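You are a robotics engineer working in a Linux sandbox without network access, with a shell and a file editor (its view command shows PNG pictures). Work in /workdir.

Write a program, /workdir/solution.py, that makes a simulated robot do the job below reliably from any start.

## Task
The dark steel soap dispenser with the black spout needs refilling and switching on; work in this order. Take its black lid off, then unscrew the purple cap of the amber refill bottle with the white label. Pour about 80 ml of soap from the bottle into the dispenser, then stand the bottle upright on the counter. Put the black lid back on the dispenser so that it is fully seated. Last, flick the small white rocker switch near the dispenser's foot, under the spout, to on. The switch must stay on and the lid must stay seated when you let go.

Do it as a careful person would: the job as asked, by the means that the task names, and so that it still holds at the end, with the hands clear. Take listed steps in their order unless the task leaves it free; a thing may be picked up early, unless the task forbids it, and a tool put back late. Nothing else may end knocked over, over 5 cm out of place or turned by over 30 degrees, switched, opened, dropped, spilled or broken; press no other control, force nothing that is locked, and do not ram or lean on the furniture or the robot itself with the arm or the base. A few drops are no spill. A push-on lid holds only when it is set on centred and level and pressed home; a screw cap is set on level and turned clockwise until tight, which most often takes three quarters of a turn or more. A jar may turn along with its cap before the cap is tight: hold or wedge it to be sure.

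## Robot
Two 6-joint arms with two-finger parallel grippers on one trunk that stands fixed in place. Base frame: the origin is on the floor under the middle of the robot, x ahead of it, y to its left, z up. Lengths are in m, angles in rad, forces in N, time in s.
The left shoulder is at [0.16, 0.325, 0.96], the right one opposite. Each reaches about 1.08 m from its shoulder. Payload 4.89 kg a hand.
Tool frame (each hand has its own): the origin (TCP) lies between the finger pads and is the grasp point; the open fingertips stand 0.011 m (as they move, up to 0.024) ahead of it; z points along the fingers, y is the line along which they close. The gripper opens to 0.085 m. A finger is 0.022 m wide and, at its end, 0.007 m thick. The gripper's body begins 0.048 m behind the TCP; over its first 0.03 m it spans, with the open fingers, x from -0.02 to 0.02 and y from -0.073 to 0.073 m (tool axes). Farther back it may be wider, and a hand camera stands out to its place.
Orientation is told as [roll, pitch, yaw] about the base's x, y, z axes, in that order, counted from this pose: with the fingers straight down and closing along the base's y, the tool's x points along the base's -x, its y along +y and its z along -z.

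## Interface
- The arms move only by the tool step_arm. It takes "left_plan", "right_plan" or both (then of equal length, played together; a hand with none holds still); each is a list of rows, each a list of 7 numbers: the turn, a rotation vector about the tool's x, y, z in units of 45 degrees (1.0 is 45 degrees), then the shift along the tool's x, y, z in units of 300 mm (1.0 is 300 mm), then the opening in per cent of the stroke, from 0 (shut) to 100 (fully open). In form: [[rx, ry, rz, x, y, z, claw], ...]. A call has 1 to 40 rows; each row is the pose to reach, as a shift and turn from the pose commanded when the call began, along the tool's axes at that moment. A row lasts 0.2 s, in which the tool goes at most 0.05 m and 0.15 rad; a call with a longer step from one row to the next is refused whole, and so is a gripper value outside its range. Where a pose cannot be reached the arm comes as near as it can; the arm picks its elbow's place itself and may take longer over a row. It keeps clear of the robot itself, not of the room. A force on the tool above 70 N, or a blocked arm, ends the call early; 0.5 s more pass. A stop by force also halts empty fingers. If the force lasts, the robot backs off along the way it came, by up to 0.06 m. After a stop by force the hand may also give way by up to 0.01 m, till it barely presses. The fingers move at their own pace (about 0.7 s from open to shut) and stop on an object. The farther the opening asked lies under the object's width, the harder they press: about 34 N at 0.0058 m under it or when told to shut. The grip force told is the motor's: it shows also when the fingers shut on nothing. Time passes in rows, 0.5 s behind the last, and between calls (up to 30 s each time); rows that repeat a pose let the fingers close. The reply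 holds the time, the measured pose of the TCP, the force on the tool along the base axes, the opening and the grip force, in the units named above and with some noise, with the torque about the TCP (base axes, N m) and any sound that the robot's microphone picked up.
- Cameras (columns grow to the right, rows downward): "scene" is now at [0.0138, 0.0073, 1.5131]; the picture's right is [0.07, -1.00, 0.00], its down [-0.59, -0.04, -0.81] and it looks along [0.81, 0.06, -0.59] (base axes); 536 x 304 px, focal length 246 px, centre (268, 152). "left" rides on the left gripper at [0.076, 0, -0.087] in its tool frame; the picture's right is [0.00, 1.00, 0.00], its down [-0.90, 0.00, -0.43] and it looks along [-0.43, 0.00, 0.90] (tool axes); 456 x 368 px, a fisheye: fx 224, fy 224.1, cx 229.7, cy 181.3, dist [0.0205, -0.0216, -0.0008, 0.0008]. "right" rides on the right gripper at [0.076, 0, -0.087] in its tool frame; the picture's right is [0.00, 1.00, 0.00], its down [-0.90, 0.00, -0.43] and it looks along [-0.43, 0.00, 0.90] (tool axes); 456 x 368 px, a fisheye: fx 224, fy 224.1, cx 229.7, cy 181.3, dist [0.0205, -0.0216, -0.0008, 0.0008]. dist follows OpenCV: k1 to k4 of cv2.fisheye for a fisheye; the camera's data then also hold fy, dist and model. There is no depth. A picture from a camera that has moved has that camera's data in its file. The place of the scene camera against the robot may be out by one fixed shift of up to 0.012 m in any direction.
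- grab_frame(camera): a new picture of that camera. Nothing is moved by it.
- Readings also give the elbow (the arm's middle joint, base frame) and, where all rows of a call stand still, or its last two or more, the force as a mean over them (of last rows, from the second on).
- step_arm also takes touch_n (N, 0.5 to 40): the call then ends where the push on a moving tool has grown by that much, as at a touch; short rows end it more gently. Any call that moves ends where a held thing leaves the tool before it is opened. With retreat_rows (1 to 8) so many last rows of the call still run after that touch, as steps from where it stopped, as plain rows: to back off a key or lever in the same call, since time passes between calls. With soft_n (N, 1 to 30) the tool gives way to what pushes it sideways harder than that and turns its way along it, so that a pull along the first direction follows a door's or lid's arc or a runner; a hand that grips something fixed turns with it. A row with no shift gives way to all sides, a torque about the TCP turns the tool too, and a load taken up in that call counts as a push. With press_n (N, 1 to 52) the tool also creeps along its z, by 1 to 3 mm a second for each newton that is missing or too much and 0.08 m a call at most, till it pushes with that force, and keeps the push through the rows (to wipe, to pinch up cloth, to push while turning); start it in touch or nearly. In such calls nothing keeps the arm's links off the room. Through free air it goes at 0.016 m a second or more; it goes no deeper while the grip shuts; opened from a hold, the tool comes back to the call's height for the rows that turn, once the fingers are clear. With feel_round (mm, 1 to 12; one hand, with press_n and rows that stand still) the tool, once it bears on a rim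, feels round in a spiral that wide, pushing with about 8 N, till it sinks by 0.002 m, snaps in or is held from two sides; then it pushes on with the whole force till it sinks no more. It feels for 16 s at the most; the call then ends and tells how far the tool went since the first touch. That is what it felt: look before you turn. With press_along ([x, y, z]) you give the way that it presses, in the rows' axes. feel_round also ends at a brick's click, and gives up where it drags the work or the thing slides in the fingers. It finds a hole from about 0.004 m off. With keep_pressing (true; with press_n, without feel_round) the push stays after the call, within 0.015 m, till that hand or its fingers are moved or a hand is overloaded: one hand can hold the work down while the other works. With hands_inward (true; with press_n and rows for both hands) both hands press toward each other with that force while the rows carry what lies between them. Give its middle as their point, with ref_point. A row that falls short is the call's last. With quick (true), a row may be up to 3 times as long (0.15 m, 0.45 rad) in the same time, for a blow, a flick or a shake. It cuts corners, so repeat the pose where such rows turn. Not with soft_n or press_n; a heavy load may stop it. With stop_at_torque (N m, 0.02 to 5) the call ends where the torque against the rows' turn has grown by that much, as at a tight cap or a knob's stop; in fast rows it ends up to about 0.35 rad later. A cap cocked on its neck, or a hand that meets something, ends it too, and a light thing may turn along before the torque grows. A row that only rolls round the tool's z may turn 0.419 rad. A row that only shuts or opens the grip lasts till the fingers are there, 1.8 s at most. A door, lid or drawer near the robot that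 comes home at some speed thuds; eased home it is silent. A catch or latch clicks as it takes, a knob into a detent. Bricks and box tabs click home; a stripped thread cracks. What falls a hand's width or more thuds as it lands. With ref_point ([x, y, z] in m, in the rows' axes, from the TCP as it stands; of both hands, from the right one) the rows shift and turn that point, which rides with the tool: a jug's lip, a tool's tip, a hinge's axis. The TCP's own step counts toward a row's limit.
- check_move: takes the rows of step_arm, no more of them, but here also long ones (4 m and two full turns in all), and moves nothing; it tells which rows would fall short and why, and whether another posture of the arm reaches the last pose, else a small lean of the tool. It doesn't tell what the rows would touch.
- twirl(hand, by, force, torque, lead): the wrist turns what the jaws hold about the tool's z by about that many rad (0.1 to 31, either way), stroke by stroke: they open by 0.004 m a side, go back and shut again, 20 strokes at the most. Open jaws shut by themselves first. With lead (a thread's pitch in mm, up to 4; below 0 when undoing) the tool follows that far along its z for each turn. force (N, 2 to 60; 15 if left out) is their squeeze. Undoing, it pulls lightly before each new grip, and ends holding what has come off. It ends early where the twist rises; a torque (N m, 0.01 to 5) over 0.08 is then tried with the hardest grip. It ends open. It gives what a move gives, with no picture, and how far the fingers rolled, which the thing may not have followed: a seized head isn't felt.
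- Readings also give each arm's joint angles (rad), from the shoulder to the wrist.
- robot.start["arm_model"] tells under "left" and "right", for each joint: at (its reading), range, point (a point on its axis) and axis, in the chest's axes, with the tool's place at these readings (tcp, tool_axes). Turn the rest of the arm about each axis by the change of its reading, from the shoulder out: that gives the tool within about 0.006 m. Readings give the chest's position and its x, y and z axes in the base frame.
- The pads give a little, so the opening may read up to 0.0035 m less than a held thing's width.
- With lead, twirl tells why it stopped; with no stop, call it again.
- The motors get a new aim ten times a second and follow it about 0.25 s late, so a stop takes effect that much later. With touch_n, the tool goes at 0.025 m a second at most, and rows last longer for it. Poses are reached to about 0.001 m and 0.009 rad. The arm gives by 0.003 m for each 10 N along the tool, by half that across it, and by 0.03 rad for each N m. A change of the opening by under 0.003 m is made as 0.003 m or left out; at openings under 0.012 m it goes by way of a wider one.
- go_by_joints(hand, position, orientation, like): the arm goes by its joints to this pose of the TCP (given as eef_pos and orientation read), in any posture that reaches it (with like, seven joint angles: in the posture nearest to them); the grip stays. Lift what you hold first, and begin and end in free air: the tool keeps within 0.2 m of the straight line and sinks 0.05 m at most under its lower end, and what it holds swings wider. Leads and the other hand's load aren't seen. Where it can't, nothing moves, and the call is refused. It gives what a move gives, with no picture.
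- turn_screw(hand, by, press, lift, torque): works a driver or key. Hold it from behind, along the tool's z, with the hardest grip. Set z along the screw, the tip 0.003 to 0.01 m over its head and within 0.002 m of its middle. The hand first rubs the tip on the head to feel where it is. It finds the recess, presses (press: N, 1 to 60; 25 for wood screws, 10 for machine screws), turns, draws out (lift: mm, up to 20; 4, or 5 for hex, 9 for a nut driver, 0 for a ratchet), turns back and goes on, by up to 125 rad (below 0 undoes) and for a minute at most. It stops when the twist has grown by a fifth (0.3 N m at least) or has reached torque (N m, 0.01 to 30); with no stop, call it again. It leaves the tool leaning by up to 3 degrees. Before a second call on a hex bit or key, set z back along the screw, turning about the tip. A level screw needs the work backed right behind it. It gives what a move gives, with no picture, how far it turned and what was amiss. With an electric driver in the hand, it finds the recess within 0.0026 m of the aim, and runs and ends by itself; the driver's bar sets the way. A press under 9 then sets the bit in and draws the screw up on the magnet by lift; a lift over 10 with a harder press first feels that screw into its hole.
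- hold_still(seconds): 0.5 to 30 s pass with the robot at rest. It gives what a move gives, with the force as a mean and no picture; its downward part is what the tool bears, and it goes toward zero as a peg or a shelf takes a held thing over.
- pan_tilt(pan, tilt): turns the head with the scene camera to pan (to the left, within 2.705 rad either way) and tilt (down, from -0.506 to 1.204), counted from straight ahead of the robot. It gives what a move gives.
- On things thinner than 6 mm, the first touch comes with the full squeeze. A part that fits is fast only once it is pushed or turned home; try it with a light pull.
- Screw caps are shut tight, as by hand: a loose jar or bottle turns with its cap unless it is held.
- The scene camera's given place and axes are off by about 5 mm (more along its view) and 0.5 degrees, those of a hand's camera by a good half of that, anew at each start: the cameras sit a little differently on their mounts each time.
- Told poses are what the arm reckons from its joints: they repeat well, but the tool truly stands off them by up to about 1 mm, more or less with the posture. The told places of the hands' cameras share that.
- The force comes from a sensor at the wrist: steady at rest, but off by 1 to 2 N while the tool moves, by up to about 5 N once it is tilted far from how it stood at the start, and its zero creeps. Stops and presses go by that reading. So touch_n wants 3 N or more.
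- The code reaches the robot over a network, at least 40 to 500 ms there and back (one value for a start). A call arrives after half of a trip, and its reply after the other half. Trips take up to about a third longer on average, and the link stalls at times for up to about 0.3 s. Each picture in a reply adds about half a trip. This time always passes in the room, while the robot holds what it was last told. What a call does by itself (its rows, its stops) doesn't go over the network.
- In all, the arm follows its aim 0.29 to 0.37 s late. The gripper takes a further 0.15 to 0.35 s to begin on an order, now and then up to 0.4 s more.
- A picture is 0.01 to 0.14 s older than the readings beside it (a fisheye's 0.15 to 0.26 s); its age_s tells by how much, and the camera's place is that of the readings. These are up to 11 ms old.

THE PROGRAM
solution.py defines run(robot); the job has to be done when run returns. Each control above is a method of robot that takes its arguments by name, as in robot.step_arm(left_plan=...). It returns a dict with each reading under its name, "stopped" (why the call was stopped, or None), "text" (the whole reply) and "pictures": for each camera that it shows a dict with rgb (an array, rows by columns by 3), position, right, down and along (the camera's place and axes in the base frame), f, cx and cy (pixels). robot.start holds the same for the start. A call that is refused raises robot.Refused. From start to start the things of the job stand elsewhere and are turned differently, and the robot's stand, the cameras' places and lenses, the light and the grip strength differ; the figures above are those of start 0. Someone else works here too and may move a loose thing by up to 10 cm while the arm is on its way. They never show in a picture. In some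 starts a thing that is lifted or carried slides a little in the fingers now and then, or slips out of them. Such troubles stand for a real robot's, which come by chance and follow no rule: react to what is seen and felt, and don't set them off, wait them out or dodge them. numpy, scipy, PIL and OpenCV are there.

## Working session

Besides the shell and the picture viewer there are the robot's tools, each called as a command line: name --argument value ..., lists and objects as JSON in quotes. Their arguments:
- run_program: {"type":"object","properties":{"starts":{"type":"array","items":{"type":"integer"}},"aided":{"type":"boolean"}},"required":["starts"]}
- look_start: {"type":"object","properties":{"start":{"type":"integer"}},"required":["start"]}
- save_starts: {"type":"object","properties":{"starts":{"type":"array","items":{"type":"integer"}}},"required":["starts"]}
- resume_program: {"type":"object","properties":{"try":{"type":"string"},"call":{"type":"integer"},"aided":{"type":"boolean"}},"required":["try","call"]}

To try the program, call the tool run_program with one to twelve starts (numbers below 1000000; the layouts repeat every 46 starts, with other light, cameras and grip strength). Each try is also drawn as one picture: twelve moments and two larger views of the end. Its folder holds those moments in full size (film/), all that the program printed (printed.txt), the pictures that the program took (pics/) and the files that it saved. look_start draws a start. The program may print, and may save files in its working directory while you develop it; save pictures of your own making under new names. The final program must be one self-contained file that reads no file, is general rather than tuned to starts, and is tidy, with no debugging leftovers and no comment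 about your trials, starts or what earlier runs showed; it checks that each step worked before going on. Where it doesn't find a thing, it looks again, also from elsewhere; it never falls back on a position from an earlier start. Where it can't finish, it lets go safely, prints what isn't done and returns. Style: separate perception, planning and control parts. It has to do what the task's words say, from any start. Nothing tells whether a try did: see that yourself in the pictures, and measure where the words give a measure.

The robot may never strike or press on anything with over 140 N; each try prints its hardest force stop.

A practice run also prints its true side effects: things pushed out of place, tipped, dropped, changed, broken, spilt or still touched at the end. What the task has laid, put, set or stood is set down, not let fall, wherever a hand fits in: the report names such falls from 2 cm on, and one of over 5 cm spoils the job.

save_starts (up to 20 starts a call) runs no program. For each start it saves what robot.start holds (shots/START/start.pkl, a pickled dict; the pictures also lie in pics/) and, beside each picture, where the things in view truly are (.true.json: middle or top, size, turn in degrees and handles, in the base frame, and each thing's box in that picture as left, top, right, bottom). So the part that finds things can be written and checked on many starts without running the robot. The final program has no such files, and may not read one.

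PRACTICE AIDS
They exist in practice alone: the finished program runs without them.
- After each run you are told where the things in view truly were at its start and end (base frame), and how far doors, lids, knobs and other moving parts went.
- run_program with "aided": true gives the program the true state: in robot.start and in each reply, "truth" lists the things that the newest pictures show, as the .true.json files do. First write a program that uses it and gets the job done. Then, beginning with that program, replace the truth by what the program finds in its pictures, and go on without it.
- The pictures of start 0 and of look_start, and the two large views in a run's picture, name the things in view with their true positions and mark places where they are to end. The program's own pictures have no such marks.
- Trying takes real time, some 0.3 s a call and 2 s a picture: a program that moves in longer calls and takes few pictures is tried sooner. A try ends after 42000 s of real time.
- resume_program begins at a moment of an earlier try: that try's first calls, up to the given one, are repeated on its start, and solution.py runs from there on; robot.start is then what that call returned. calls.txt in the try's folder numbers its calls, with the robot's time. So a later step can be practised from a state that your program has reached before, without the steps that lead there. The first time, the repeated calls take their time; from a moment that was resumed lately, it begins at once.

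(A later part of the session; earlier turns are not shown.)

```bash
cd /workdir/dev; cat parts/e_*.py parts/f_*.py parts/g_*.py
```

```text
# ======================================================================================
# Perception: finding the things
# ======================================================================================

RED, GREEN, BLUE = 0, 1, 2
FIXED = 1e-5


def grid_round(middle, reach, step):
    """Places on a level square grid; `reach` is one half-width or one for each of x and y."""
    xs, ys = (np.arange(-round(half / step), round(half / step) + 1) * step for half in np.broadcast_to(reach, 2))
    return np.array([(x, y, 0.0) for x in xs for y in ys]) + middle


def measure_mount(view):
    """Offset of a hand camera from its told place, from how it sees its own open fingers."""
    points, normals, shades = OPEN_FINGERS.edges(view.tool, view.eye, 0.002)
    _, outward, _ = view.across(points, normals)
    shifts = np.array(list(itertools.product(np.arange(-0.008, 0.0081, 0.001), repeat=3)))
    pixels = view.project(points + (shifts @ view.tool.axes.T)[:, None])
    step = np.linalg.norm(sample(view.colour, pixels + outward) - sample(view.colour, pixels - outward), axis=-1)
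    step /= sample(view.light, pixels) + 1
    best = shifts[np.argmax((step / (step + 0.3)).mean(axis=1) - 500 * (shifts ** 2).sum(axis=1))]
    match = fit_outline(OPEN_FINGERS, [view], view.tool @ Pose(best), [0.002] * 3 + [FIXED] * 3, (3, 2, 1.5), masked=False)
    return -view.tool.local(match.pose.at)


def outline_scores(shape, views, pose, shifts):
    """How well the shape's outline meets edges when it stands at `pose` plus each small shift."""
    total = np.zeros(len(shifts))
    for view in views:
        points, normals, _ = shape.edges(pose, view.eye, 0.008)
        _, outward, _ = view.across(points, normals)
        direction = np.round(np.arctan2(outward[:, 1], outward[:, 0]) * 8 / np.pi).astype(int) % 8
        limit = np.array(view.usable.shape[::-1]) - 1
        pixels = np.clip(np.round(view.project(points + shifts[:, None])).astype(int), 0, limit)
        total += view.edge_maps[direction, pixels[..., 1], pixels[..., 0]].sum(axis=1) / max(len(points), 1)
    return total / len(views)


def peaks(places, scores, count, apart):
    """The best places, no two of them closer than `apart`."""
    scores, chosen = scores.copy(), []
    while len(chosen) < count and np.isfinite(scores.max()):
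        chosen.append(places[np.argmax(scores)])
        scores[np.linalg.norm(places - chosen[-1], axis=1) < apart] = -np.inf
    return chosen


def scan_outline(shape, views, middle, reach, step, yaw=0.0):
    """Outline scores over a region, tile by tile."""
    shifts = grid_round(np.zeros(3), 5 * step, step)
    tiles = grid_round(middle, reach, 11 * step)
    scores = [outline_scores(shape, views, Pose.standing(tile, yaw), shifts) for tile in tiles]
    return (tiles[:, None] + shifts).reshape(-1, 3), np.concatenate(scores)


def colourfulness(views, places, height):
    """Mean colour saturation seen at a height above each place."""
    maps = [cv2.blur(np.ptp(view.colour, axis=2) / (view.colour.sum(axis=2) + 40), (3, 3)) for view in views]
    return np.mean([sample(image, view.project(places + UP * height)) for image, view in zip(maps, views)], axis=0)


def off_bare(counter, places):
    """Which places were not bare counter when it was mapped."""
    return counter.room_at(places) <= 0 if counter else np.zeros(len(places), bool)


def standing_spread(shift, height, yaw):
    return [shift, shift, height, FIXED, FIXED, yaw]


def search_dispenser(shape, views, middle, reach, counter=None):
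    """Looks for a colourless column on the counter, then for the spout round it."""
    step = min(0.006, 0.015 * min(np.linalg.norm(view.eye - middle) for view in views))
    places, scores = scan_outline(COLUMN, views, middle, reach, step)
    scores -= 0.05 * off_bare(counter, places)
    scores -= np.maximum(sum(colourfulness(views, places, height) for height in (0.04, 0.1, 0.14)) / 3 - 0.12, 0)
    shifts = grid_round(np.zeros(3), 0.009, 0.003)
    guesses = []
    for place in peaks(places, scores, 5, 0.025):
        poses = [Pose.standing(place, yaw) for yaw in deg(np.arange(0, 360, 8))]
        table = np.array([outline_scores(shape, views, pose, shifts) for pose in poses])
        which, shift = np.unravel_index(table.argmax(), table.shape)
        guesses.append(poses[which].shifted(shifts[shift]))
    matches = [fit_outline(shape, views, guess, standing_spread(0.01, 0.002, 0.2), (4, 3, 2, 2)) for guess in guesses]
    return max(matches, key=lambda match: match.score)


def bluishness(views, places):
    """How much bluer a lid-sized patch at each place is than the counter all round it."""
    total = np.zeros(len(places))
    for view in views:
        blue = cv2.blur(view.tint(BLUE, GREEN), (3, 3))
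        inside, outside = (sample(blue, view.project(places[:, None] + ring([radius], z, count=8))) for radius, z in ((0.019, LID_HEIGHT), (0.05, 0.0)))
        shown = view.sees(view.project(places + UP * LID_HEIGHT))
        total += shown * np.clip(np.percentile(inside, 20, axis=1) - np.percentile(outside, 70, axis=1), -0.02, 0.03)
    return total / len(views)


def search_lid(shape, views, middle, reach, counter):
    """Looks for a bluish patch on the counter, then for the lid's oval outline there."""
    places = grid_round(middle, reach, 0.006)
    scores = bluishness(views, places) - 0.02 * off_bare(counter, places)
    guesses = [Pose.standing(place, yaw) for place in peaks(places, scores, 4, 0.03) for yaw in deg([0, 60, 120])]
    matches = [fit_outline(shape, views, guess, standing_spread(0.008, 0.001, 0.5), (9, 6, 4, 3, 2, 2)) for guess in guesses]
    return max(matches, key=lambda match: match.score * np.sqrt(match.shown) * (bluishness(views, match.pose.at[None])[0] > 0))


def bottle_scores(views, places, capped):
    """How much each place looks like an amber column with a purple top."""
    total = np.zeros(len(places))
    for view in views:
        amber = cv2.blur(np.clip((np.minimum(view.tint(RED, BLUE), 1.6 * view.tint(GREEN, BLUE)) - 0.12) / 0.15, 0, 1), (3, 3))
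        aside = unit(np.cross(places - view.eye, UP))

        def seen(image, offset, height):
            return sample(image, view.project(places + aside * offset + UP * height))

        inside = [(0, 0.012), (0, 0.168), (-0.022, 0.14), (0.022, 0.14), (-0.024, 0.07), (0.024, 0.07), (0, 0.125)]
        total += np.mean([seen(amber, *spot) for spot in inside], axis=0)
        total -= np.mean([seen(amber, offset, 0.14) for offset in (-0.045, 0.045)], axis=0) / 2
        if capped:
            total += seen(purple_map(view), 0, 0.193) / 2
    return total / len(views)


def purple_map(view):
    return cv2.blur(np.clip((np.minimum(view.tint(BLUE, GREEN), 2 * view.tint(RED, GREEN)) - 0.03) / 0.08, 0, 1), (3, 3))


def is_capped(view, bottle):
    return sample(purple_map(view), view.project(bottle.point(ring([0.008], CAP_TOP - 0.004, count=8)))).mean() > 0.5


def search_cap(shape, views, middle, reach, counter):
    """Looks for a purple spot on the bare counter."""
    places = grid_round(middle, reach, 0.005)
    scores = np.mean([sample(purple_map(view), view.project(places + UP * 0.008)) for view in views], axis=0) - off_bare(counter, places)
    if scores.max() < 0.3:
        return Match(Pose(middle), 0.0, 0.0)
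    guess = Pose(places[(scores > 0.8 * scores.max()) & (np.linalg.norm(places - places[scores.argmax()], axis=1) < 0.03)].mean(axis=0))
    return fit_outline(shape, views, guess, standing_spread(0.006, 0.001, FIXED), (6, 4, 3, 2, 2))


def search_bottle(shape, views, middle, reach, counter=None, height_reach=0.0):
    """Looks for the bottle by its colours, also for the level it stands on if `height_reach` allows."""
    for spread, step, rise in ((reach, 0.012, height_reach), (0.018, 0.003, min(height_reach, 0.012))):
        places = np.vstack([grid_round(middle + UP * z, spread, step) for z in np.arange(-rise, rise + 1e-6, step)])
        scores = bottle_scores(views, places, shape is CAPPED_BOTTLE) - 0.1 * off_bare(counter, places)
        middle = places[scores > scores.max() - 0.01].mean(axis=0) if step < 0.01 else places[scores.argmax()]
    if scores.max() < 0.35:
        return Match(Pose(middle), 0.0, 0.0)
    return fit_outline(shape, views, Pose(middle), standing_spread(0.01, 0.01 if height_reach else 0.001, FIXED), (9, 6, 4, 3, 2, 2))



def fit_held(name, shape, view, expected):
    """Where a thing is between the pads. It may have slid down, and tilted about the line along which they close;
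    on a flat thing, that tilt does not show."""
    tool, spin = view.tool, 0.005 if name == "bottle" else 0.05
    tilts, give = ((0.0,), FIXED) if name in ("lid", "cap") else ((0.0, -0.08, 0.08), 0.02)
    still = fit_outline(shape, [view], expected, [0.002, 0.001, 0.001, FIXED, FIXED, spin], (6, 4, 3, 2), tool.axes)
    down = tool.axes[:, 1] * tool.axes[2, 1] - UP
    guesses = [expected.turned(tool.axes[:, 1] * tilt, tool.at).shifted(down * drop) for drop in (0.0, 0.005, 0.01, 0.016, 0.023) for tilt in tilts]
    slid = [fit_outline(shape, [view], guess, [0.004, 0.001, 0.003, FIXED, give, spin], (10, 6, 4, 3, 2), tool.axes) for guess in guesses]
    return max([still] + slid, key=lambda match: match.score + 0.12 * (match is still) - 0.5 * match.pose.gap_to(expected)[1])


def wall_pixels(view, bottle, angles, heights):
    """Where the bottle's wall lies in a view; the angles count from the side that is turned to the eye."""
    angles = azimuth_of(bottle.local(view.eye)) + angles
    wall = np.broadcast_arrays(0.0315 * np.cos(angles), 0.0315 * np.sin(angles), heights[:, None])
    return view.project(bottle.point(np.stack(wall, axis=-1)))


def is_glass(view, pixels):
    return sample(view.tint(RED, BLUE), pixels) > 0.17


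def shows_inside(view, bottle):
    """Whether the label leaves enough of the near wall free to see the soap."""
    return is_glass(view, wall_pixels(view, bottle, np.arcsin(np.linspace(-0.85, 0.85, 30)), np.linspace(0.035, 0.09, 8))).mean() > 0.45


def measure_level(sightings, highest):
    """Height of the soap over the bottle's foot, and its lead in evidence over any other height, from
    (view, bottle pose) pairs. Under the level the far wall looks darker and the near wall redder."""
    heights = np.arange(0.0, highest + 0.005, 0.00025)
    evidence = np.zeros(len(heights))
    for view, bottle in sightings:
        for angles, mix in ((np.linspace(110, 250, 40), [0.5, 0.5, 0.0]), (np.linspace(-50, 50, 20), [-1.5, 1.5, 0.0])):
            pixels = wall_pixels(view, bottle, deg(angles), heights)
            tone = np.log(sample(view.colour, pixels) + 10) @ np.array(mix)
            step = np.min([np.roll(tone, -span, axis=0) - np.roll(tone, span, axis=0) for span in (5, 12, 24)], axis=0)
            evidence += (np.clip(step, -0.25, 0.25) * ndimage.minimum_filter(is_glass(view, pixels), (25, 3))).sum(axis=1)
    evidence[:12] = evidence[-12:] = 0
    best = evidence.argmax()
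    near = slice(max(best - 8, 0), best + 9)
    weights = np.maximum(evidence[near] - 0.6 * evidence[best], 1e-9)
    rival = evidence[np.abs(heights - heights[best]) > 0.004].max()
    return float(np.average(heights[near], weights=weights)), float(evidence[best] - rival)

class Counter:
    """A map of the counter top: where it is bare, where it ends, and how high the clutter stands."""

    CELL, TALL = 0.005, 0.30

    def __init__(self, views, level, things):
        """`things` are (shape, pose) pairs of the job's own things, which are left out of the map."""
        self.level, self.level_readings = level, [level]
        self.corner = np.array([0.35, -0.85, level])
        rows, columns = np.indices((200, 340))
        self.cells = self.corner + self.CELL * np.stack([rows, columns, 0 * rows], axis=-1)
        feet = np.array([pose.at for _, pose in things])
        from_feet = np.linalg.norm(self.cells[:, :, None, :2] - feet[:, :2], axis=-1).min(axis=-1)
        flats = [self.flatten(view, things) for view in views]
        inside = self.behind_edge(flats, feet)
        plains = [self.plain(image, known, inside & (from_feet < 0.2)) & inside for image, known in flats]
        hidden = ~np.any([known for _, known in flats], axis=0)
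        bare = np.any(plains, axis=0) | (from_feet < 0.045) | (hidden & (from_feet < 0.12))
        bare = ndimage.binary_opening(ndimage.binary_closing(bare, np.ones((2, 2))), iterations=3) & inside
        islands = ndimage.label(inside & ~bare)[0]
        bare |= inside & (np.bincount(islands.ravel())[islands] < 180) & (from_feet < 0.14)  # shadow or glare
        self.room = ndimage.distance_transform_edt(bare) * self.CELL
        self.top = np.where(inside, np.where(bare, 0.0, self.carve(views, plains)), -0.02)
        self.levels = np.array([-0.001, 0.02, 0.04, 0.06, 0.09, 0.12, 0.16, 0.2, 0.25, self.TALL + 0.001])
        distances = [ndimage.distance_transform_edt(self.top <= low) for low in np.r_[-0.01, 0.001, self.levels[1:-1]]]
        self.distances = np.dstack(distances).astype(np.float32) * self.CELL

    def note_level(self, level):
        self.level_readings.append(level)
        self.level = float(np.median(self.level_readings))

    def under(self, pose):
        """The pose at the height of the counter's top."""
        return Pose(np.r_[pose.at[:2], self.level], pose.axes)

    def flatten(self, view, things):
        """The view as if from straight above, and the cells that it shows."""
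        mask = view.usable.copy()
        for shape, pose in things:
            view.blank_shape(mask, shape, pose)
        pixels = view.project(self.cells)
        return sample(view.colour, pixels), sample(cv2.erode(mask, np.ones((5, 5))), pixels, cv2.INTER_NEAREST) > 0

    def behind_edge(self, flats, feet):
        """The cells beyond the front edge: the first long straight line between the things and the robot."""
        band = np.abs(self.cells[..., 1] - feet[:, 1].mean()) < 0.35
        steps, weights = [], []
        for image, known in flats:
            step = np.linalg.norm(np.gradient(np.log(image + 30), axis=0), axis=-1)
            steps.append((step / (step + 0.1))[known & band])
            weights.append(self.cells[known & band])
        steps, spots = np.concatenate(steps), np.vstack(weights)

        def profile(direction):
            bins = np.maximum(np.round(spots @ direction / self.CELL).astype(int), 0)
            return np.bincount(bins, steps) / (np.bincount(bins) + 20)

        inward = max((heading(angle) for angle in deg(np.arange(-20, 21))), key=lambda way: np.square(np.diff(profile(way))).sum())
        lines = profile(inward)[:int(((feet @ inward).min() - 0.03) / self.CELL)]
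        self.edge = np.nonzero(lines > 0.55 * lines.max())[0].max() * self.CELL
        return self.cells @ inward > self.edge

    @staticmethod
    def plain(image, known, seed):
        """The cells that have the counter's own colour; glare may brighten it."""
        if (known & seed).sum() < 50:
            return np.zeros_like(known)
        tone = np.log(image + 15)
        light = tone.mean(axis=-1)
        usual = known & seed & (light <= np.percentile(light[known & seed], 60))
        hue = tone - light[..., None]
        off_hue = np.linalg.norm(hue - np.median(hue[usual], axis=0), axis=-1)
        off_light = light - np.median(light[usual])
        rough = np.hypot(*np.gradient(light))
        return known & (off_hue < 0.085) & (off_light > -0.45) & (off_light < 0.6) & (rough < 0.11)

    def carve(self, views, plains):
        """For each cell, the lowest height over which some view looks past it onto bare counter."""
        top = np.full(self.cells.shape[:2], self.TALL)
        for view, plain in zip(views, plains):
            plain = ndimage.binary_opening(plain, iterations=1).astype(np.uint8)
            for height in np.arange(0.01, min(self.TALL, 0.8 * (view.eye[2] - self.level)), 0.01):
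                stretch = (view.eye[2] - self.level) / (view.eye[2] - self.level - height)
                hits = (view.eye + (self.cells - view.eye) * stretch - self.corner) / self.CELL
                top = np.where(sample(plain, hits[..., 1::-1], cv2.INTER_NEAREST) > 0, np.minimum(top, height), top)
        return ndimage.median_filter(top, 3)

    def look_up(self, table, points):
        cells = np.clip((np.asarray(points)[..., :2] - self.corner[:2]) / self.CELL, 0, np.array(self.top.shape) - 1)
        return sample(table, cells[..., ::-1])

    def room_at(self, points):
        """Distance to the nearest clutter or edge."""
        return self.look_up(self.room, points)

    def distance(self, points):
        """Distances of points in space from the counter's top, and from the clutter on it."""
        above = np.maximum(points[:, 2:] - self.level - self.levels, 0)
        distances = np.hypot(self.look_up(self.distances, points), above)
        return np.array([distances[:, 0], distances[:, 1:].min(axis=1)])
```

```bash
cd /workdir/dev; cat parts/h_*.py parts/j_*.py
```

```text
# ======================================================================================
# Planning: the arms and what they may run into
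# ======================================================================================

LEFT, RIGHT = "left", "right"
OTHER = {LEFT: RIGHT, RIGHT: LEFT}
CAMERA_AT, CAMERA_TILT = np.array([0.076, 0.0, -0.087]), 0.445
MARGIN = 0.006  # the least clearance that a planned pose must have


def side_pose(at, azimuth, dip):
    """The tool pointing along an azimuth, dipped a little, with its camera on top."""
    return Pose(np.asarray(at, float), axes_along(heading(azimuth) * np.cos(dip) - UP * np.sin(dip), UP))


def overhead_pose(at, camera_azimuth, lean=0.0):
    """The tool pointing down, or leaning toward the side that its camera is on."""
    return Pose(np.asarray(at, float), axes_along(-UP, heading(camera_azimuth)) @ turn([0, lean, 0]))


def viewing_pose(target, azimuth, slant, distance):
    """An overhead tool pose whose camera looks at a point along an azimuth, slanting from the vertical."""
    axes = overhead_pose(np.zeros(3), azimuth + np.pi, CAMERA_TILT - slant).axes
    sight = heading(azimuth) * np.sin(slant) - UP * np.cos(slant)
    return Pose(np.asarray(target) - sight * distance - axes @ CAMERA_AT, axes)


def side_viewing_pose(target, azimuth, slant, distance):
    """The same sight with the camera on top of the tool."""
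    axes = side_pose(UP, azimuth, np.pi / 2 - slant - CAMERA_TILT).axes
    sight = heading(azimuth) * np.sin(slant) - UP * np.cos(slant)
    return Pose(np.asarray(target) - sight * distance - axes @ CAMERA_AT, axes)


class Arm:
    """Closed-form kinematics of one arm, elbow up. The right wrist is flipped so that its links
    lie above the tool in a grasp from the side."""

    def __init__(self, start, hand):
        model = start["arm_model"][hand]
        points, axes = np.array(model["point"]), np.array(model["axis"])
        self.side = 1.0 if hand == RIGHT else -1.0
        self.base = points[0] + start["chest position"]
        self.range = np.array(model["range"])
        self.upper = np.linalg.norm(np.cross(points[3] - points[1], axes[1]))
        self.lower = np.linalg.norm(np.cross(points[4] - points[3], axes[1]))
        self.offset = abs((points[5] - points[0]) @ axes[1])
        self.drop = abs((points[6] - points[5]) @ axes[5])
        self.length = abs((model["tcp"] - points[5]) @ axes[6])

    def bearing(self, point):
        return azimuth_of(point - self.base)

    def joints(self, pose):
        """The seven joint readings at a pose, or None if it is out of reach."""
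        z = pose.axes[:, 2]
        wrist = pose.at - z * self.length - self.base
        radius = np.hypot(wrist[0], wrist[1])
        if radius < 1.7 * self.offset:
            return None
        swing = azimuth_of(wrist) - self.side * np.arcsin(self.offset / radius)
        ahead, inward = heading(swing), self.side * heading(swing + np.pi / 2)
        bend = -self.side * np.arccos(np.clip(z @ inward, -1, 1))
        pitch = np.arctan2(self.side * (z @ ahead), self.side * z[2])
        link = np.cos(pitch) * ahead - np.sin(pitch) * UP
        out, up = (wrist - link * self.drop) @ ahead, wrist[2] - link[2] * self.drop
        cosine = (out ** 2 + up ** 2 - self.upper ** 2 - self.lower ** 2) / (2 * self.upper * self.lower)
        if abs(cosine) > 1:
            return None
        elbow = np.arccos(cosine)
        lift = np.arctan2(out, up) - np.arctan2(self.lower * np.sin(elbow), self.upper + self.lower * cosine)
        middle = self.range[4].mean()
        roll = self.side * np.arctan2(link @ pose.axes[:, 1], -link @ pose.axes[:, 0])
        return np.array([self.side * swing, lift, 0, elbow, middle + wrap(lift + elbow - pitch - middle), bend, roll])

    def frames(self, joints):
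        """The tool's pose, and the arm's tubes as (from, to, radius)."""
        swing, lift, _, elbow, nod, bend, roll = joints
        ahead, inward = heading(self.side * swing), self.side * heading(self.side * swing + np.pi / 2)
        pitch = lift + elbow - nod
        link = np.cos(pitch) * ahead - np.sin(pitch) * UP
        middle = self.base + self.upper * (np.sin(lift) * ahead + np.cos(lift) * UP)
        first = middle + self.lower * (np.sin(lift + elbow) * ahead + np.cos(lift + elbow) * UP)
        second = first + inward * self.offset
        third = second + link * self.drop
        z = inward * np.cos(bend) - (np.sin(pitch) * ahead + np.cos(pitch) * UP) * np.sin(bend)
        tubes = [(middle, first, 0.045), (first - 0.025 * inward, second, 0.047), (second - 0.025 * link, third, 0.047),
                 (third - 0.025 * z, third + (self.length - 0.105) * z, 0.044)]
        return Pose(third + z * self.length, axes_along(z, turn(z * self.side * roll) @ -link)), tubes

    def slack(self, joints):
        """How far the arm is from a stretched elbow, a joint's stop, and a straight or folded wrist, as a length."""
        span = np.sqrt(self.upper ** 2 + self.lower ** 2 + 2 * self.upper * self.lower * np.cos(joints[3]))
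        to_stops = np.minimum(joints - self.range[:, 0], self.range[:, 1] - joints)[[0, 1, 4, 5, 6]].min()
        return min(self.upper + self.lower - span - 0.001, 0.05 * to_stops, 0.1 * (abs(joints[5]) - deg(12)), 0.1 * (deg(143) - abs(joints[5])))

    def balls(self, joints, pose, width):
        """Balls (x, y, z, radius) that fill the arm; the last four are the fingers."""
        steps = np.linspace(0, 1, 6)[:, None]
        links = [np.column_stack([a + (b - a) * steps, np.full(6, radius)]) for a, b, radius in self.frames(joints)[1]]
        tip, half = finger_reach(width), width / 2
        hand = [(0.084, 0, -0.102, 0.031), (0.05, 0, -0.115, 0.02)]
        for y, z, radius in ((0.02, -0.075, 0.022), (0.04 + 0.2 * width, -0.066, 0.018), (half + 0.014, tip - 0.056, 0.016),
                             (half + 0.005, tip - 0.032, 0.011), (half + 0.004, tip - 0.011, 0.011)):
            hand += [(0, y, z, radius), (0, -y, z, radius)]
        return np.vstack(links + [placed(np.array(hand), pose)])


def placed(balls, pose):
    return np.column_stack([pose.point(balls[:, :3]), balls[:, 3]])


def foot_balls(radii, x=0.0, size=0.007):
    return [(*point, size) for point in ring(np.subtract(radii, size), size, x, count=8)]


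# What each thing fills where it stands, as rounded slabs: (x of the middle, half length, half width, rounding, bottom, top).
SLABS = {
    "dispenser": [(BODY_X, 0, 0, BODY_RADIUS, 0, RIM_HEIGHT + LID_HEIGHT), (0.07, 0.036, 0.014, 0.003, 0.146, SPOUT_TOP),
                  (0.04, 0.002, 0.01, 0.004, 0.015, RIM_HEIGHT)],
    "bottle": [(0, 0, 0, BOTTLE_RADIUS, 0, 0.152), (0, 0, 0, 0.022, 0, CAP_TOP)],
    "beam": [(0.092, 0.02, 0.01, 0.005, 0, RIM_HEIGHT)],  # where the live sensor would see a hand
    "lid": [(0, 0, 0, LID_RADII[1], 0, LID_HEIGHT)],
    "cap": [(0, 0, 0, CAP_RADIUS, 0, CAP_TOP - CAP_BOTTOM)],
}
# What it fills when carried, as balls in its own frame.
CARRIED = {
    "dispenser": np.array([(BODY_X, 0, z, BODY_RADIUS) for z in (0.04, 0.07, 0.1, 0.13)] + foot_balls([BODY_RADIUS], BODY_X)
                          + [(x, 0, 0.162, 0.019) for x in (0.05, 0.072, 0.094)]),
    "bottle": np.array([(0, 0, z, BOTTLE_RADIUS) for z in (0.04, 0.07, 0.1, 0.13)] + foot_balls([BOTTLE_RADIUS])
                       + [(0, 0, 0.166, 0.021), (0, 0, 0.19, 0.014)]),
    "lid": np.array(foot_balls(LID_RADII)),
    "cap": np.array(foot_balls([CAP_RADIUS])),
}
FOOT_RADIUS = {"dispenser": 0.046, "bottle": BOTTLE_RADIUS, "lid": LID_RADII[1], "cap": CAP_RADIUS}


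def distance_to(name, pose, points):
    x, y, z = pose.local(points).T
    gaps = []
    for middle, length, width, rounding, bottom, top in SLABS[name]:
        level = np.hypot(np.maximum(np.abs(x - middle) - length, 0), np.maximum(np.abs(y) - width, 0)) - rounding
        gaps.append(np.hypot(np.maximum(level, 0), np.maximum(np.maximum(bottom - z, z - top), 0)))
    return np.min(gaps, axis=0)


def detours(start, goal, sidesteps):
    """Corners of ways between two poses, the plainest first: straight, backing off, over things, and at last stepping aside."""
    def over(first, last, rise):
        top = max(first.at[2], last.at[2]) + (rise or 0)
        return [first, last] if rise is None else [first, first.raised(top - first.at[2]), last.raised(top - last.at[2]), last]

    ways = itertools.product((0, 0.05, 0.1, 0.16), (0, 0.05, 0.1, 0.16), (None, 0, 0.03, 0.07, 0.12, 0.18))
    for back_out, back_in, rise in sorted(ways, key=lambda way: way[0] + way[1] + (-0.01 if way[2] is None else 2 * way[2])):
        yield over(start.backed(back_out), goal.backed(back_in), rise)
    dice = np.random.default_rng(0)
    for size in np.linspace(0.3, 1, sidesteps):
        first, last = (end.shifted(size * dice.uniform([-0.15, -0.15, -0.03], [0.15, 0.15, 0.1]) * (dice.random() < 0.7)) for end in (start, goal))
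        yield over(first, last, None if dice.random() < 0.5 else 0.2 * size * dice.random())


@dataclass(frozen=True)
class Load:
    name: str
    seat: Pose  # the thing's pose in the tool's frame


@dataclass(frozen=True)
class World:
    """All that planning knows. `things` are those that stand free; `bulk` is the balls that each arm fills."""
    arms: dict
    counter: Counter
    things: dict
    bulk: dict = field(default_factory=dict)
    allowance: float = 0.0  # is added to every clearance

    def having(self, **poses):
        """The same world with things put elsewhere, or taken out by None."""
        return replace(self, things={name: pose for name, pose in {**self.things, **poses}.items() if pose is not None})

    def without_arms(self):
        return replace(self, bulk={})

    def with_arm(self, hand, poses, width, load=None):
        """The same world with an arm filling all of some poses."""
        return replace(self, bulk={**self.bulk, hand: np.vstack([self.balls(hand, pose, width, load) for pose in poses])})

    def balls(self, hand, pose, width, load=None):
        joints = self.arms[hand].joints(pose)
        own = np.zeros((0, 4)) if joints is None else self.arms[hand].balls(joints, pose, width)
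        return np.vstack([placed(CARRIED[load.name], pose @ load.seat), own]) if load else own

    def clearance(self, hand, poses, width, load=None, touching=(), enough=MARGIN):
        """The least room that an arm has over some poses; it stops early once that is under `enough`.
        The fingers may come as near as they like to the things named in `touching`, and a load to the bare counter."""
        least, arm, others = np.inf, self.arms[hand], self.bulk.get(OTHER[hand], ())
        first = len(CARRIED[load.name]) if load else 0
        for pose in poses:
            joints = arm.joints(pose)
            if joints is None:
                return -1.0
            balls = self.balls(hand, pose, width, load)
            points, radii = balls[:, :3], balls[:, 3]
            over_top, from_clutter = self.counter.distance(points) - radii
            gaps = [arm.slack(joints), over_top[first:-4 if touching else None].min(), from_clutter.min()]
            for name, place in self.things.items():
                gaps.append((distance_to(name, place, points) - radii)[:-4 if name in touching else None].min())
            if len(others):
                gaps.append((cdist(points, others[:, :3]) - radii[:, None] - others[:, 3]).min() - 0.005)
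            least = min(least, min(gaps) + self.allowance)
            if least < enough:
                break
        return least

    def spots_for(self, name, wish, clear_of=(), step=0.02, overhang=-0.012):
        """Places on bare counter where a thing can stand clear of the others and of some balls, the nearest first."""
        spots = grid_round(np.r_[wish[:2], self.counter.level], 0.6, step)
        spots = spots[self.counter.room_at(spots) >= FOOT_RADIUS[name] - overhang]
        for spot in spots[np.argsort(np.linalg.norm(spots - wish, axis=1))]:
            own = placed(CARRIED[name][np.abs(CARRIED[name][:, 0]) < BODY_RADIUS], Pose(spot))
            gaps = [(distance_to(other, pose, own[:, :3]) - own[:, 3]).min() for other, pose in self.things.items() if other != name]
            if len(clear_of):
                gaps.append((cdist(own[:, :3], clear_of[:, :3]) - own[:, 3:] - clear_of[:, 3]).min())
            if min(gaps, default=1.0) >= 0.025:
                yield spot

    def route(self, hand, start, goal, width, load=None, touching=(), stride=0.035):
        """Poses that lead to a goal through free space, giving things a wide berth if possible, else a narrow one."""
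        ends = [self.clearance(hand, [pose], width, load, touching) for pose in (start, goal)]
        if ends[1] < 0:
            return None
        for wanted, sidesteps in ((0.018, 0), (MARGIN, 400)):
            needed = min(wanted, min(ends) - 0.002)
            for corners in detours(start, goal, sidesteps):
                path = self.join(hand, [start, *corners, goal], stride)
                if path and self.keeps_clear(hand, path, width, load, touching, needed, wanted):
                    return path
        return None

    def keeps_clear(self, hand, path, width, load, touching, near_ends, between):
        middle = [pose for pose in path if min(pose.gap_to(end)[0] for end in (path[0], path[-1])) > 0.07]
        return (self.clearance(hand, middle, width, load, touching, between) >= between
                and self.clearance(hand, path, width, load, touching, near_ends) >= near_ends)

    def join(self, hand, corners, stride):
        """Straight legs between corners; the wrist rolls the long way round where the short way meets its stop."""
        arm, path = self.arms[hand], [corners[0]]
        for corner in corners[1:]:
            before, after = arm.joints(path[-1]), arm.joints(corner)
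            if before is None or after is None:
                return None
            stops = [corner]
            if abs(after[6] - before[6]) > 2.0:
                stops = [Pose(path[-1].at + (corner.at - path[-1].at) * part, arm.frames(before + (after - before) * part)[0].axes)
                         for part in (0.25, 0.5, 0.75)] + stops
            for stop in stops:
                if max(path[-1].gap_to(stop)) > 1e-5:
                    path += path[-1].line_to(stop, stride)
        return path



# ======================================================================================
# Control: robot calls
# ======================================================================================

class Setback(Exception):
    """Something did not go as planned; the step has to start over."""


def require(result, trouble):
    if not result:
        raise Setback(trouble)
    return result


class Driver:
    """Turns poses into rows, and replies into poses, forces, sounds and views."""

    def __init__(self, robot):
        self.robot, self.reading, self.sounds = robot, robot.start, set()
        self.opening = {hand: self.width(hand) for hand in OTHER}
        self.mounts = {hand: [] for hand in OTHER}  # every reading of each camera's offset

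    def call(self, control, **arguments):
        try:
            self.reading = getattr(self.robot, control)(**arguments)
        except self.robot.Refused as refusal:
            raise Setback(f"{control} was refused: {refusal}") from refusal
        self.sounds.update(word for line in self.reading["text"].splitlines() if line.startswith("heard") for word in re.findall(r"\w+", line))
        return self.reading

    def pose(self, hand):
        angles = self.reading[f"{hand}_orientation"]
        return Pose(np.array(self.reading[f"{hand}_eef_pos"], float), Rotation.from_euler("xyz", angles).as_matrix() @ FINGERS_DOWN)

    def width(self, hand):
        return self.reading[f"{hand}_gripper_width"]

    def force(self, hand):
        return np.array(self.reading[f"{hand}_wrist_force"], float)

    def wait(self, seconds):
        self.call("hold_still", seconds=seconds)

    def play(self, hand, poses, **options):
        """Runs one call through some poses and tells whether it got to their end."""
        start, claw = self.pose(hand), float(np.clip(100 * self.opening[hand] / WIDE_OPEN, 0, 100))
        rows = [[*(turn_vector(start.axes.T @ pose.axes) / deg(45)).tolist(), *(start.local(pose.at) / 0.3).tolist(), claw] for pose in poses]
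        return not self.call("step_arm", **{f"{hand}_plan": rows}, **options)["stopped"]

    def follow(self, hand, path, **options):
        """Goes along a path through free space."""
        for first in range(0, len(path), 38):
            poses = self.pose(hand).line_to(path[first]) + path[first + 1:first + 38]
            require(self.play(hand, (poses + poses[-1:])[-40:], **options), f"the {hand} hand was stopped: {self.reading['stopped']}")
            distance, angle = self.pose(hand).gap_to(poses[-1])
            require(distance < 0.012 and angle < 0.08, f"the {hand} hand fell short of its goal")

    def move(self, hand, goal, stride=0.025, **options):
        self.follow(hand, self.pose(hand).line_to(goal, stride), **options)

    def push(self, hand, shift, stride=0.002, **options):
        """A short straight move that may meet something; tells whether it was stopped."""
        poses = self.pose(hand).line_to(self.pose(hand).shifted(shift), stride)
        return not self.play(hand, poses + poses[-1:], **options)

    def grip(self, hand, opening):
        """Sets the opening and gives the width that the fingers come to."""
        self.opening[hand] = opening
        self.play(hand, [self.pose(hand)] * 3)
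        return self.width(hand)

    def go_by_joints(self, hand, pose, joints):
        angles = Rotation.from_matrix(pose.axes @ FINGERS_DOWN).as_euler("xyz")
        self.call("go_by_joints", hand=hand, position=pose.at.tolist(), orientation=angles.tolist(), like=joints.tolist())

    def view(self, camera):
        picture = self.robot.grab_frame(camera=camera)["pictures"][camera]
        if camera not in OTHER:
            return View(picture)
        tool, width, mounts = self.pose(camera), self.width(camera), self.mounts[camera]
        if width > WIDE_OPEN - 0.001 or not mounts:
            mounts.append(measure_mount(View(picture, tool, width)))
        return View(picture, tool, width, np.median(mounts, axis=0))
```

```bash
cd /workdir/dev; cat parts/i_*.py
```

```text
# ======================================================================================
# Planning: grasps, places and the paths of the single steps
# ======================================================================================

AMPLE = 0.015  # clearance beyond which one pose is as good as another
STANDOFF, CAP_STANDOFF, LIFT = {LEFT: 0.065, RIGHT: 0.10}, 0.045, 0.008
LID_SEAT = Pose(UP * RIM_HEIGHT)
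GRIP_WIDTH = {"dispenser": 0.072, "bottle": 0.063, "lid": 0.0684, "cap": 0.033}
STEADYING_GRIP = (0.068, deg(8))  # height of the TCP over the counter, and dip of the tool
BOTTLE_GRIP = (0.10, deg(5))
BODY_GRIP_HEIGHT, CAP_GRIP_HEIGHT = 0.134, 0.2075
BOTTLE_IN_HAND = Load("bottle", side_pose(UP * BOTTLE_GRIP[0], 0.0, BOTTLE_GRIP[1]).inverse())
POKE_HEIGHT, POKE_CORNER = 0.042, np.array([0.010, 0.006, 0.022])


def either_way(*degrees):
    return deg([0, *(sign * angle for angle in degrees for sign in (1, -1))])


def way_in(grasp, standoff):
    return [grasp.backed(distance) for distance in np.linspace(0, standoff, 5)]


def roomiest(candidates, room):
    """The first candidate with ample room; else one with about the most; None if none has enough."""
    best, needed = None, MARGIN
    for candidate in candidates:
        found = room(candidate)
        if found >= AMPLE:
            return candidate
        if found >= needed:
            best, needed = candidate, found + 0.002
    return best


def at_a_pinch(plan, world, *arguments):
    """A plan with the usual clearance, or else with less: nothing stands exactly where it was meant to."""
    return plan(world, *arguments) or plan(replace(world, allowance=0.004), *arguments)


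def grasp_room(world, hand, name, grasp, standoff=None):
    return world.clearance(hand, way_in(grasp, standoff or STANDOFF[hand]), WIDE_OPEN, touching=[name])


def holding_room(world, hand, load, place):
    """Room for holding a load just over a place."""
    grasp = (place @ load.seat.inverse()).raised(LIFT)
    return world.having(**{load.name: None}).clearance(hand, [grasp], GRIP_WIDTH[load.name], load, [load.name])


def setting_room(world, hand, load, place):
    """Room for setting a load down at a place and drawing the open hand back."""
    held = holding_room(world, hand, load, place)
    return held if held < MARGIN else min(held, grasp_room(world.having(**{load.name: place}), hand, load.name, place @ load.seat.inverse()))


def can_carry(world, hand, load, start, place):
    goal = (place @ load.seat.inverse()).raised(LIFT)
    return world.having(**{load.name: None}).route(hand, start, goal, GRIP_WIDTH[load.name], load, [load.name]) is not None


SWINGS = either_way(10, 20, 30, 40, 50, 60, 70, 80)
SWINGS_DOWN = np.sort(SWINGS)[-4::-1]


def side_grasps(world, foot, height, dip, swings=SWINGS):
    bearing = world.arms[RIGHT].bearing(foot)
    return [side_pose(foot + UP * height, bearing + swing, dip) for swing in swings]


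def lid_grips(lid):
    """Grips on the ends of the oval lid that keep the fingertips a little above its underside."""
    reach = finger_reach(GRIP_WIDTH["lid"])
    return [overhead_pose(lid.at + UP * 0.009, lid.yaw + side, lean).backed(reach + (0.011 * abs(np.sin(lean)) - 0.005) / np.cos(lean))
            for lean in either_way(10, 20, 30, 42) for side in (np.pi, 0.0)]


def body_grips(dispenser):
    """Grips from above on the dispenser's body, with the spout between the fingers."""
    return [overhead_pose(dispenser.point((BODY_X, 0, BODY_GRIP_HEIGHT)), dispenser.yaw + side + swing, lean)
            for lean in either_way(15, 28) for swing in either_way(25) for side in (np.pi, 0.0)]


def plan_lid_pull(world):
    return roomiest(lid_grips(world.things["dispenser"] @ LID_SEAT), lambda grip: grasp_room(world, LEFT, "dispenser", grip))


def plan_steadying(world):
    """A side grasp on the dispenser that leaves the other hand room at the lid."""
    def room(grasp):
        own = grasp_room(world.without_arms(), RIGHT, "dispenser", grasp)
        return own if own >= MARGIN and plan_lid_pull(world.with_arm(RIGHT, [grasp], GRIP_WIDTH["dispenser"])) else -1.0

    return roomiest(side_grasps(world, world.things["dispenser"].point((BODY_X, 0, 0)), *STEADYING_GRIP), room)


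def plan_lid_pick(world):
    """A grip on the lid where it lies that also serves to put it on."""
    lid, seated = world.things["lid"], world.things["dispenser"] @ LID_SEAT
    return roomiest(lid_grips(lid), lambda grip: min(grasp_room(world, LEFT, "lid", grip),
                                                     grasp_room(world, LEFT, "dispenser", seated @ lid.inverse() @ grip)))


def plan_lid_fetch(world):
    return roomiest(lid_grips(world.things["lid"]), lambda grip: grasp_room(world, LEFT, "lid", grip))


def plan_bottle_grasp(world, swings=SWINGS):
    grasps = side_grasps(world, world.things["bottle"].at, *BOTTLE_GRIP, swings)
    return roomiest(grasps, lambda grasp: grasp_room(world, RIGHT, "bottle", grasp))


def plan_twist(world):
    """A grip on the cap from which the wrist can roll all the way round."""
    bottle = world.things["bottle"]
    bearing = world.arms[LEFT].bearing(bottle.at)
    grips = [Pose(bottle.point(UP * CAP_GRIP_HEIGHT), axes_along(-bottle.axes[:, 2], -heading(bearing + roll))) for roll in either_way(50, 100, 140)]
    fits = grasp_room(world, LEFT, "bottle", grips[0], CAP_STANDOFF) >= MARGIN
    return grips[0] if fits and world.clearance(LEFT, grips, 0.05, touching=["bottle"]) >= MARGIN else None


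def bottle_places(world, load, spot, swings=SWINGS):
    """The held bottle upright on a spot, for each direction that the hand may come from."""
    grasps = side_grasps(world, spot, 0, 0, swings)
    return [Pose.standing(spot, azimuth_of(grasp.axes[:, 2]) - azimuth_of(load.seat.axes[2])) for grasp in grasps]


def plan_bottle_place(world, load, spots, suits=lambda world: True):
    """The first of some spots on which the held bottle can be stood, and which suits what follows."""
    for spot in spots:
        if suits(world.without_arms().having(bottle=Pose(spot))):
            place = roomiest(bottle_places(world, load, spot), lambda place: setting_room(world, RIGHT, load, place))
            if place and suits(world.having(bottle=place).with_arm(RIGHT, [place @ load.seat.inverse()], GRIP_WIDTH["bottle"])):
                return place
    return None


def plan_twist_place(world, load=BOTTLE_IN_HAND):
    """A place where the other hand reaches the cap. As the bottle stays in the hand, that may be at the counter's edge."""
    dispenser = world.things["dispenser"].at
    spots = (spot for overhang in (-0.012, 0.008) for spot in world.spots_for("bottle", dispenser - [0, 0.2, 0], (), 0.015, overhang)
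             if spot[1] < dispenser[1])
    return plan_bottle_place(world, load, spots, plan_twist)


def plan_bottle_turn(world, load):
    """A place nearer to the dispenser, where both cameras get at the bottle, and a good turn, clockwise if possible."""
    here = world.things["bottle"]
    spots = itertools.islice(world.spots_for("bottle", (here.at + world.things["dispenser"].at) / 2, step=0.04), 80)
    places = (place for spot in spots for place in bottle_places(world, load, spot, -SWINGS_DOWN) if abs(wrap(place.yaw - here.yaw)) > deg(45))
    return next((place for place in places if setting_room(world, RIGHT, load, place) >= AMPLE), None)


def plan_rest(world, hand, load, tool, wish, clear_of):
    """A place on the counter near `wish` for what a hand holds at `tool`, turned about as it is."""
    def room(place):
        found = setting_room(world, hand, load, place)
        above = (place @ load.seat.inverse()).at[:2]
        found = min(found, world.clearance(hand, [Pose(np.r_[above, tool.at[2]], tool.axes)], GRIP_WIDTH[load.name], load) + MARGIN)
        if found < MARGIN or load.name == "lid" and not plan_lid_pick(world.without_arms().having(lid=place)):
            return -1.0
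        return found if can_carry(world, hand, load, tool, place) else -1.0

    spots = itertools.islice(world.spots_for(load.name, wish, clear_of), 200)
    return roomiest((Pose.standing(spot, (tool @ load.seat).yaw + swing) for spot in spots for swing in either_way(45, 90)), room)


def plan_body_grip(world, goal):
    """A grip with which the dispenser can be taken up where it stands and set down at a goal."""
    def room(grip):
        found = grasp_room(world, LEFT, "dispenser", grip)
        return found if found < MARGIN else min(found, moving_room(world, grip, goal, setting_room))

    return roomiest(body_grips(world.things["dispenser"]), room)


def moving_room(world, grip, goal, room_at_goal):
    """Room at the goal for the dispenser in a grip; none if the wrist would meet its stop on the way."""
    load, arm = Load("dispenser", grip.inverse() @ world.things["dispenser"]), world.arms[LEFT]
    room = room_at_goal(world, LEFT, load, goal)
    return room if room >= MARGIN and abs(arm.joints(grip)[6] - arm.joints(goal @ load.seat.inverse())[6]) < np.pi else -1.0


def plan_dispenser_place(world, needs):
    """The nearest place to which the dispenser can be moved so that all the planners in `needs` find a way."""
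    here = world.things["dispenser"]
    for spot in itertools.islice(world.spots_for("dispenser", here.at, step=0.03), 150):
        for swing in either_way(45, 90):
            place = Pose.standing(spot, here.yaw + swing)
            farther = place.shifted(0.015 * heading(world.arms[RIGHT].bearing(spot)))
            if all(need(world.having(dispenser=pose, bottle=None)) for pose in (farther, place) for need in needs) and plan_body_grip(world, place):
                return place
    return None


def plan_way_home(world, home):
    """The dispenser's own place, or else the nearest one to which it can be moved."""
    spots = itertools.chain([home.at], itertools.islice(world.spots_for("dispenser", home.at, step=0.015), 100))
    places = (Pose.standing(spot, home.yaw + swing) for spot in spots for swing in either_way(15))
    return next((place for place in places if plan_body_grip(world, place)), None)


STEEPEST = deg(RETAINED[0][1])


def tilt_leaving(millilitres):
    return deg(np.interp(millilitres, *zip(*RETAINED)))


@dataclass(frozen=True)
class Pour:
    """A way to pour: the hand points along `azimuth` and rolls so that the mouth goes to its left (`side` 1) or right (-1)."""
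    azimuth: float
    side: int
    rise: float

    def pose(self, dispenser, seat, tilt):
        toward = heading(self.azimuth + self.side * np.pi / 2)
        axes = turn(np.cross(UP, toward) * tilt) @ turn(UP * (self.azimuth - azimuth_of(seat.axes[2])))
        height = RIM_HEIGHT + 0.046 + self.rise + 0.05 * max(np.cos(tilt), 0)
        mouth = dispenser.point((BODY_X, 0, height)) - toward * np.interp(tilt, deg([0, 40, 60, 70]), [0.14, 0.08, 0.02, 0.003])
        return Pose(mouth - axes[:, 2] * MOUTH_HEIGHT, axes) @ seat.inverse()

    def sweep(self, dispenser, seat):
        return [self.pose(dispenser, seat, tilt) for tilt in deg([100, 0, 126, 80, 60, 40, 20])]


def possible_pours(world, load):
    world, dispenser = world.having(bottle=None).without_arms(), world.things["dispenser"]
    bearing = world.arms[RIGHT].bearing(dispenser.at)
    pours = [Pour(bearing + swing, side, rise) for rise in (0.0, 0.016) for side in (1, -1) for swing in either_way(15, 30, 45, 60)]
    return (pour for pour in pours if world.clearance(RIGHT, pour.sweep(dispenser, load.seat), GRIP_WIDTH["bottle"], load, enough=0.008) >= 0.008)


def plan_pour(world):
    return next(possible_pours(world, BOTTLE_IN_HAND), None)


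def plan_watched_pour(world, load, tool, passed_over=0):
    """A pour for the bottle held at `tool`, and poses from which the other hand can watch the dispenser meanwhile.
    The first few pours may be `passed_over` until the others have been considered."""
    dispenser, pours = world.things["dispenser"], list(possible_pours(world, load))
    for pour in pours[passed_over:] + pours[:passed_over]:
        busy = world.with_arm(RIGHT, pour.sweep(dispenser, load.seat) + [tool], GRIP_WIDTH["bottle"], load)
        looks = [look for distance, slant in ((0.32, 48), (0.4, 60), (0.48, 45))
                 for look in plan_looks(busy, LEFT, dispenser.at + UP * 0.1, distance, deg(slant))]
        if looks:
            return pour, looks
    return None


@dataclass(frozen=True)
class Poke:
    """A push on the rocker's upper half with one corner of the shut fingers. The hand comes from the side, at
    `angle` to the push, so that it is never under the spout, whose sensor would let soap out."""
    angle: float

    def pose(self, dispenser, depth=0.0, height=POKE_HEIGHT):
        inward = -dispenser.axes[:, 0]
        axes = turn(np.cross(UP, inward) * deg(14)) @ side_pose(UP, azimuth_of(inward) + self.angle, deg(8)).axes
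        return Pose(dispenser.point((SWITCH_X - depth, 0, height)) - axes @ (POKE_CORNER * [1, np.sign(self.angle), 1]), axes)

    def ready(self, dispenser):
        return self.pose(dispenser, -0.013)

    def sweep(self, dispenser):
        return way_in(self.ready(dispenser), 0.07) + [self.pose(dispenser)]


def plan_poke(world):
    return roomiest([Poke(deg(angle)) for angle in (65, -65, 58, -58, 72, -72)],
                    lambda poke: world.clearance(RIGHT, poke.sweep(world.things["dispenser"]), 0.0, touching=["dispenser"]))


def plan_switching(world, grips=None):
    """The grip that holds the dispenser, the place and turn at which the switch can be reached, and the poke."""
    world, here = world.without_arms(), world.things["dispenser"]
    grips = grips or [grip for grip in body_grips(here) if grasp_room(world, LEFT, "dispenser", grip) >= MARGIN]
    spots = itertools.chain([here.at], itertools.islice(world.spots_for("dispenser", here.at, step=0.04), 60))
    for spot, swing in itertools.product(spots, either_way(*range(15, 166, 15))):
        place = Pose.standing(spot, here.yaw + swing)
        moved = world.having(dispenser=place)
        if plan_poke(moved):
            for grip in grips:
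                if moving_room(world, grip, place, holding_room) >= MARGIN:
                    poke = plan_poke(moved.with_arm(LEFT, [place @ here.inverse() @ grip], GRIP_WIDTH["dispenser"]))
                    if poke:
                        return grip, place, poke
    return None


def plan_looks(world, hand, target, distance, slant):
    """Poses from which a hand's camera has a free sight of a point, from all round; those from the arm's own side first."""
    bearing, looks = world.arms[hand].bearing(target), []
    for swing in either_way(50, 80, 25):
        pose = viewing_pose(target, bearing + swing, slant, distance) if hand == LEFT else side_viewing_pose(target, bearing + swing, slant, distance)
        sight = np.linspace(pose.point(CAMERA_AT), target, 12)[:-3]
        blocks = [distance_to(name, place, sight).min() for name, place in world.things.items()]
        blocks += [(cdist(sight, balls[:, :3]) - balls[:, 3]).min() for owner, balls in world.bulk.items() if owner != hand]
        if min(blocks, default=1.0) > 0.004 and world.clearance(hand, [pose], WIDE_OPEN, enough=AMPLE) >= AMPLE:
            looks.append(pose)
    return looks
```

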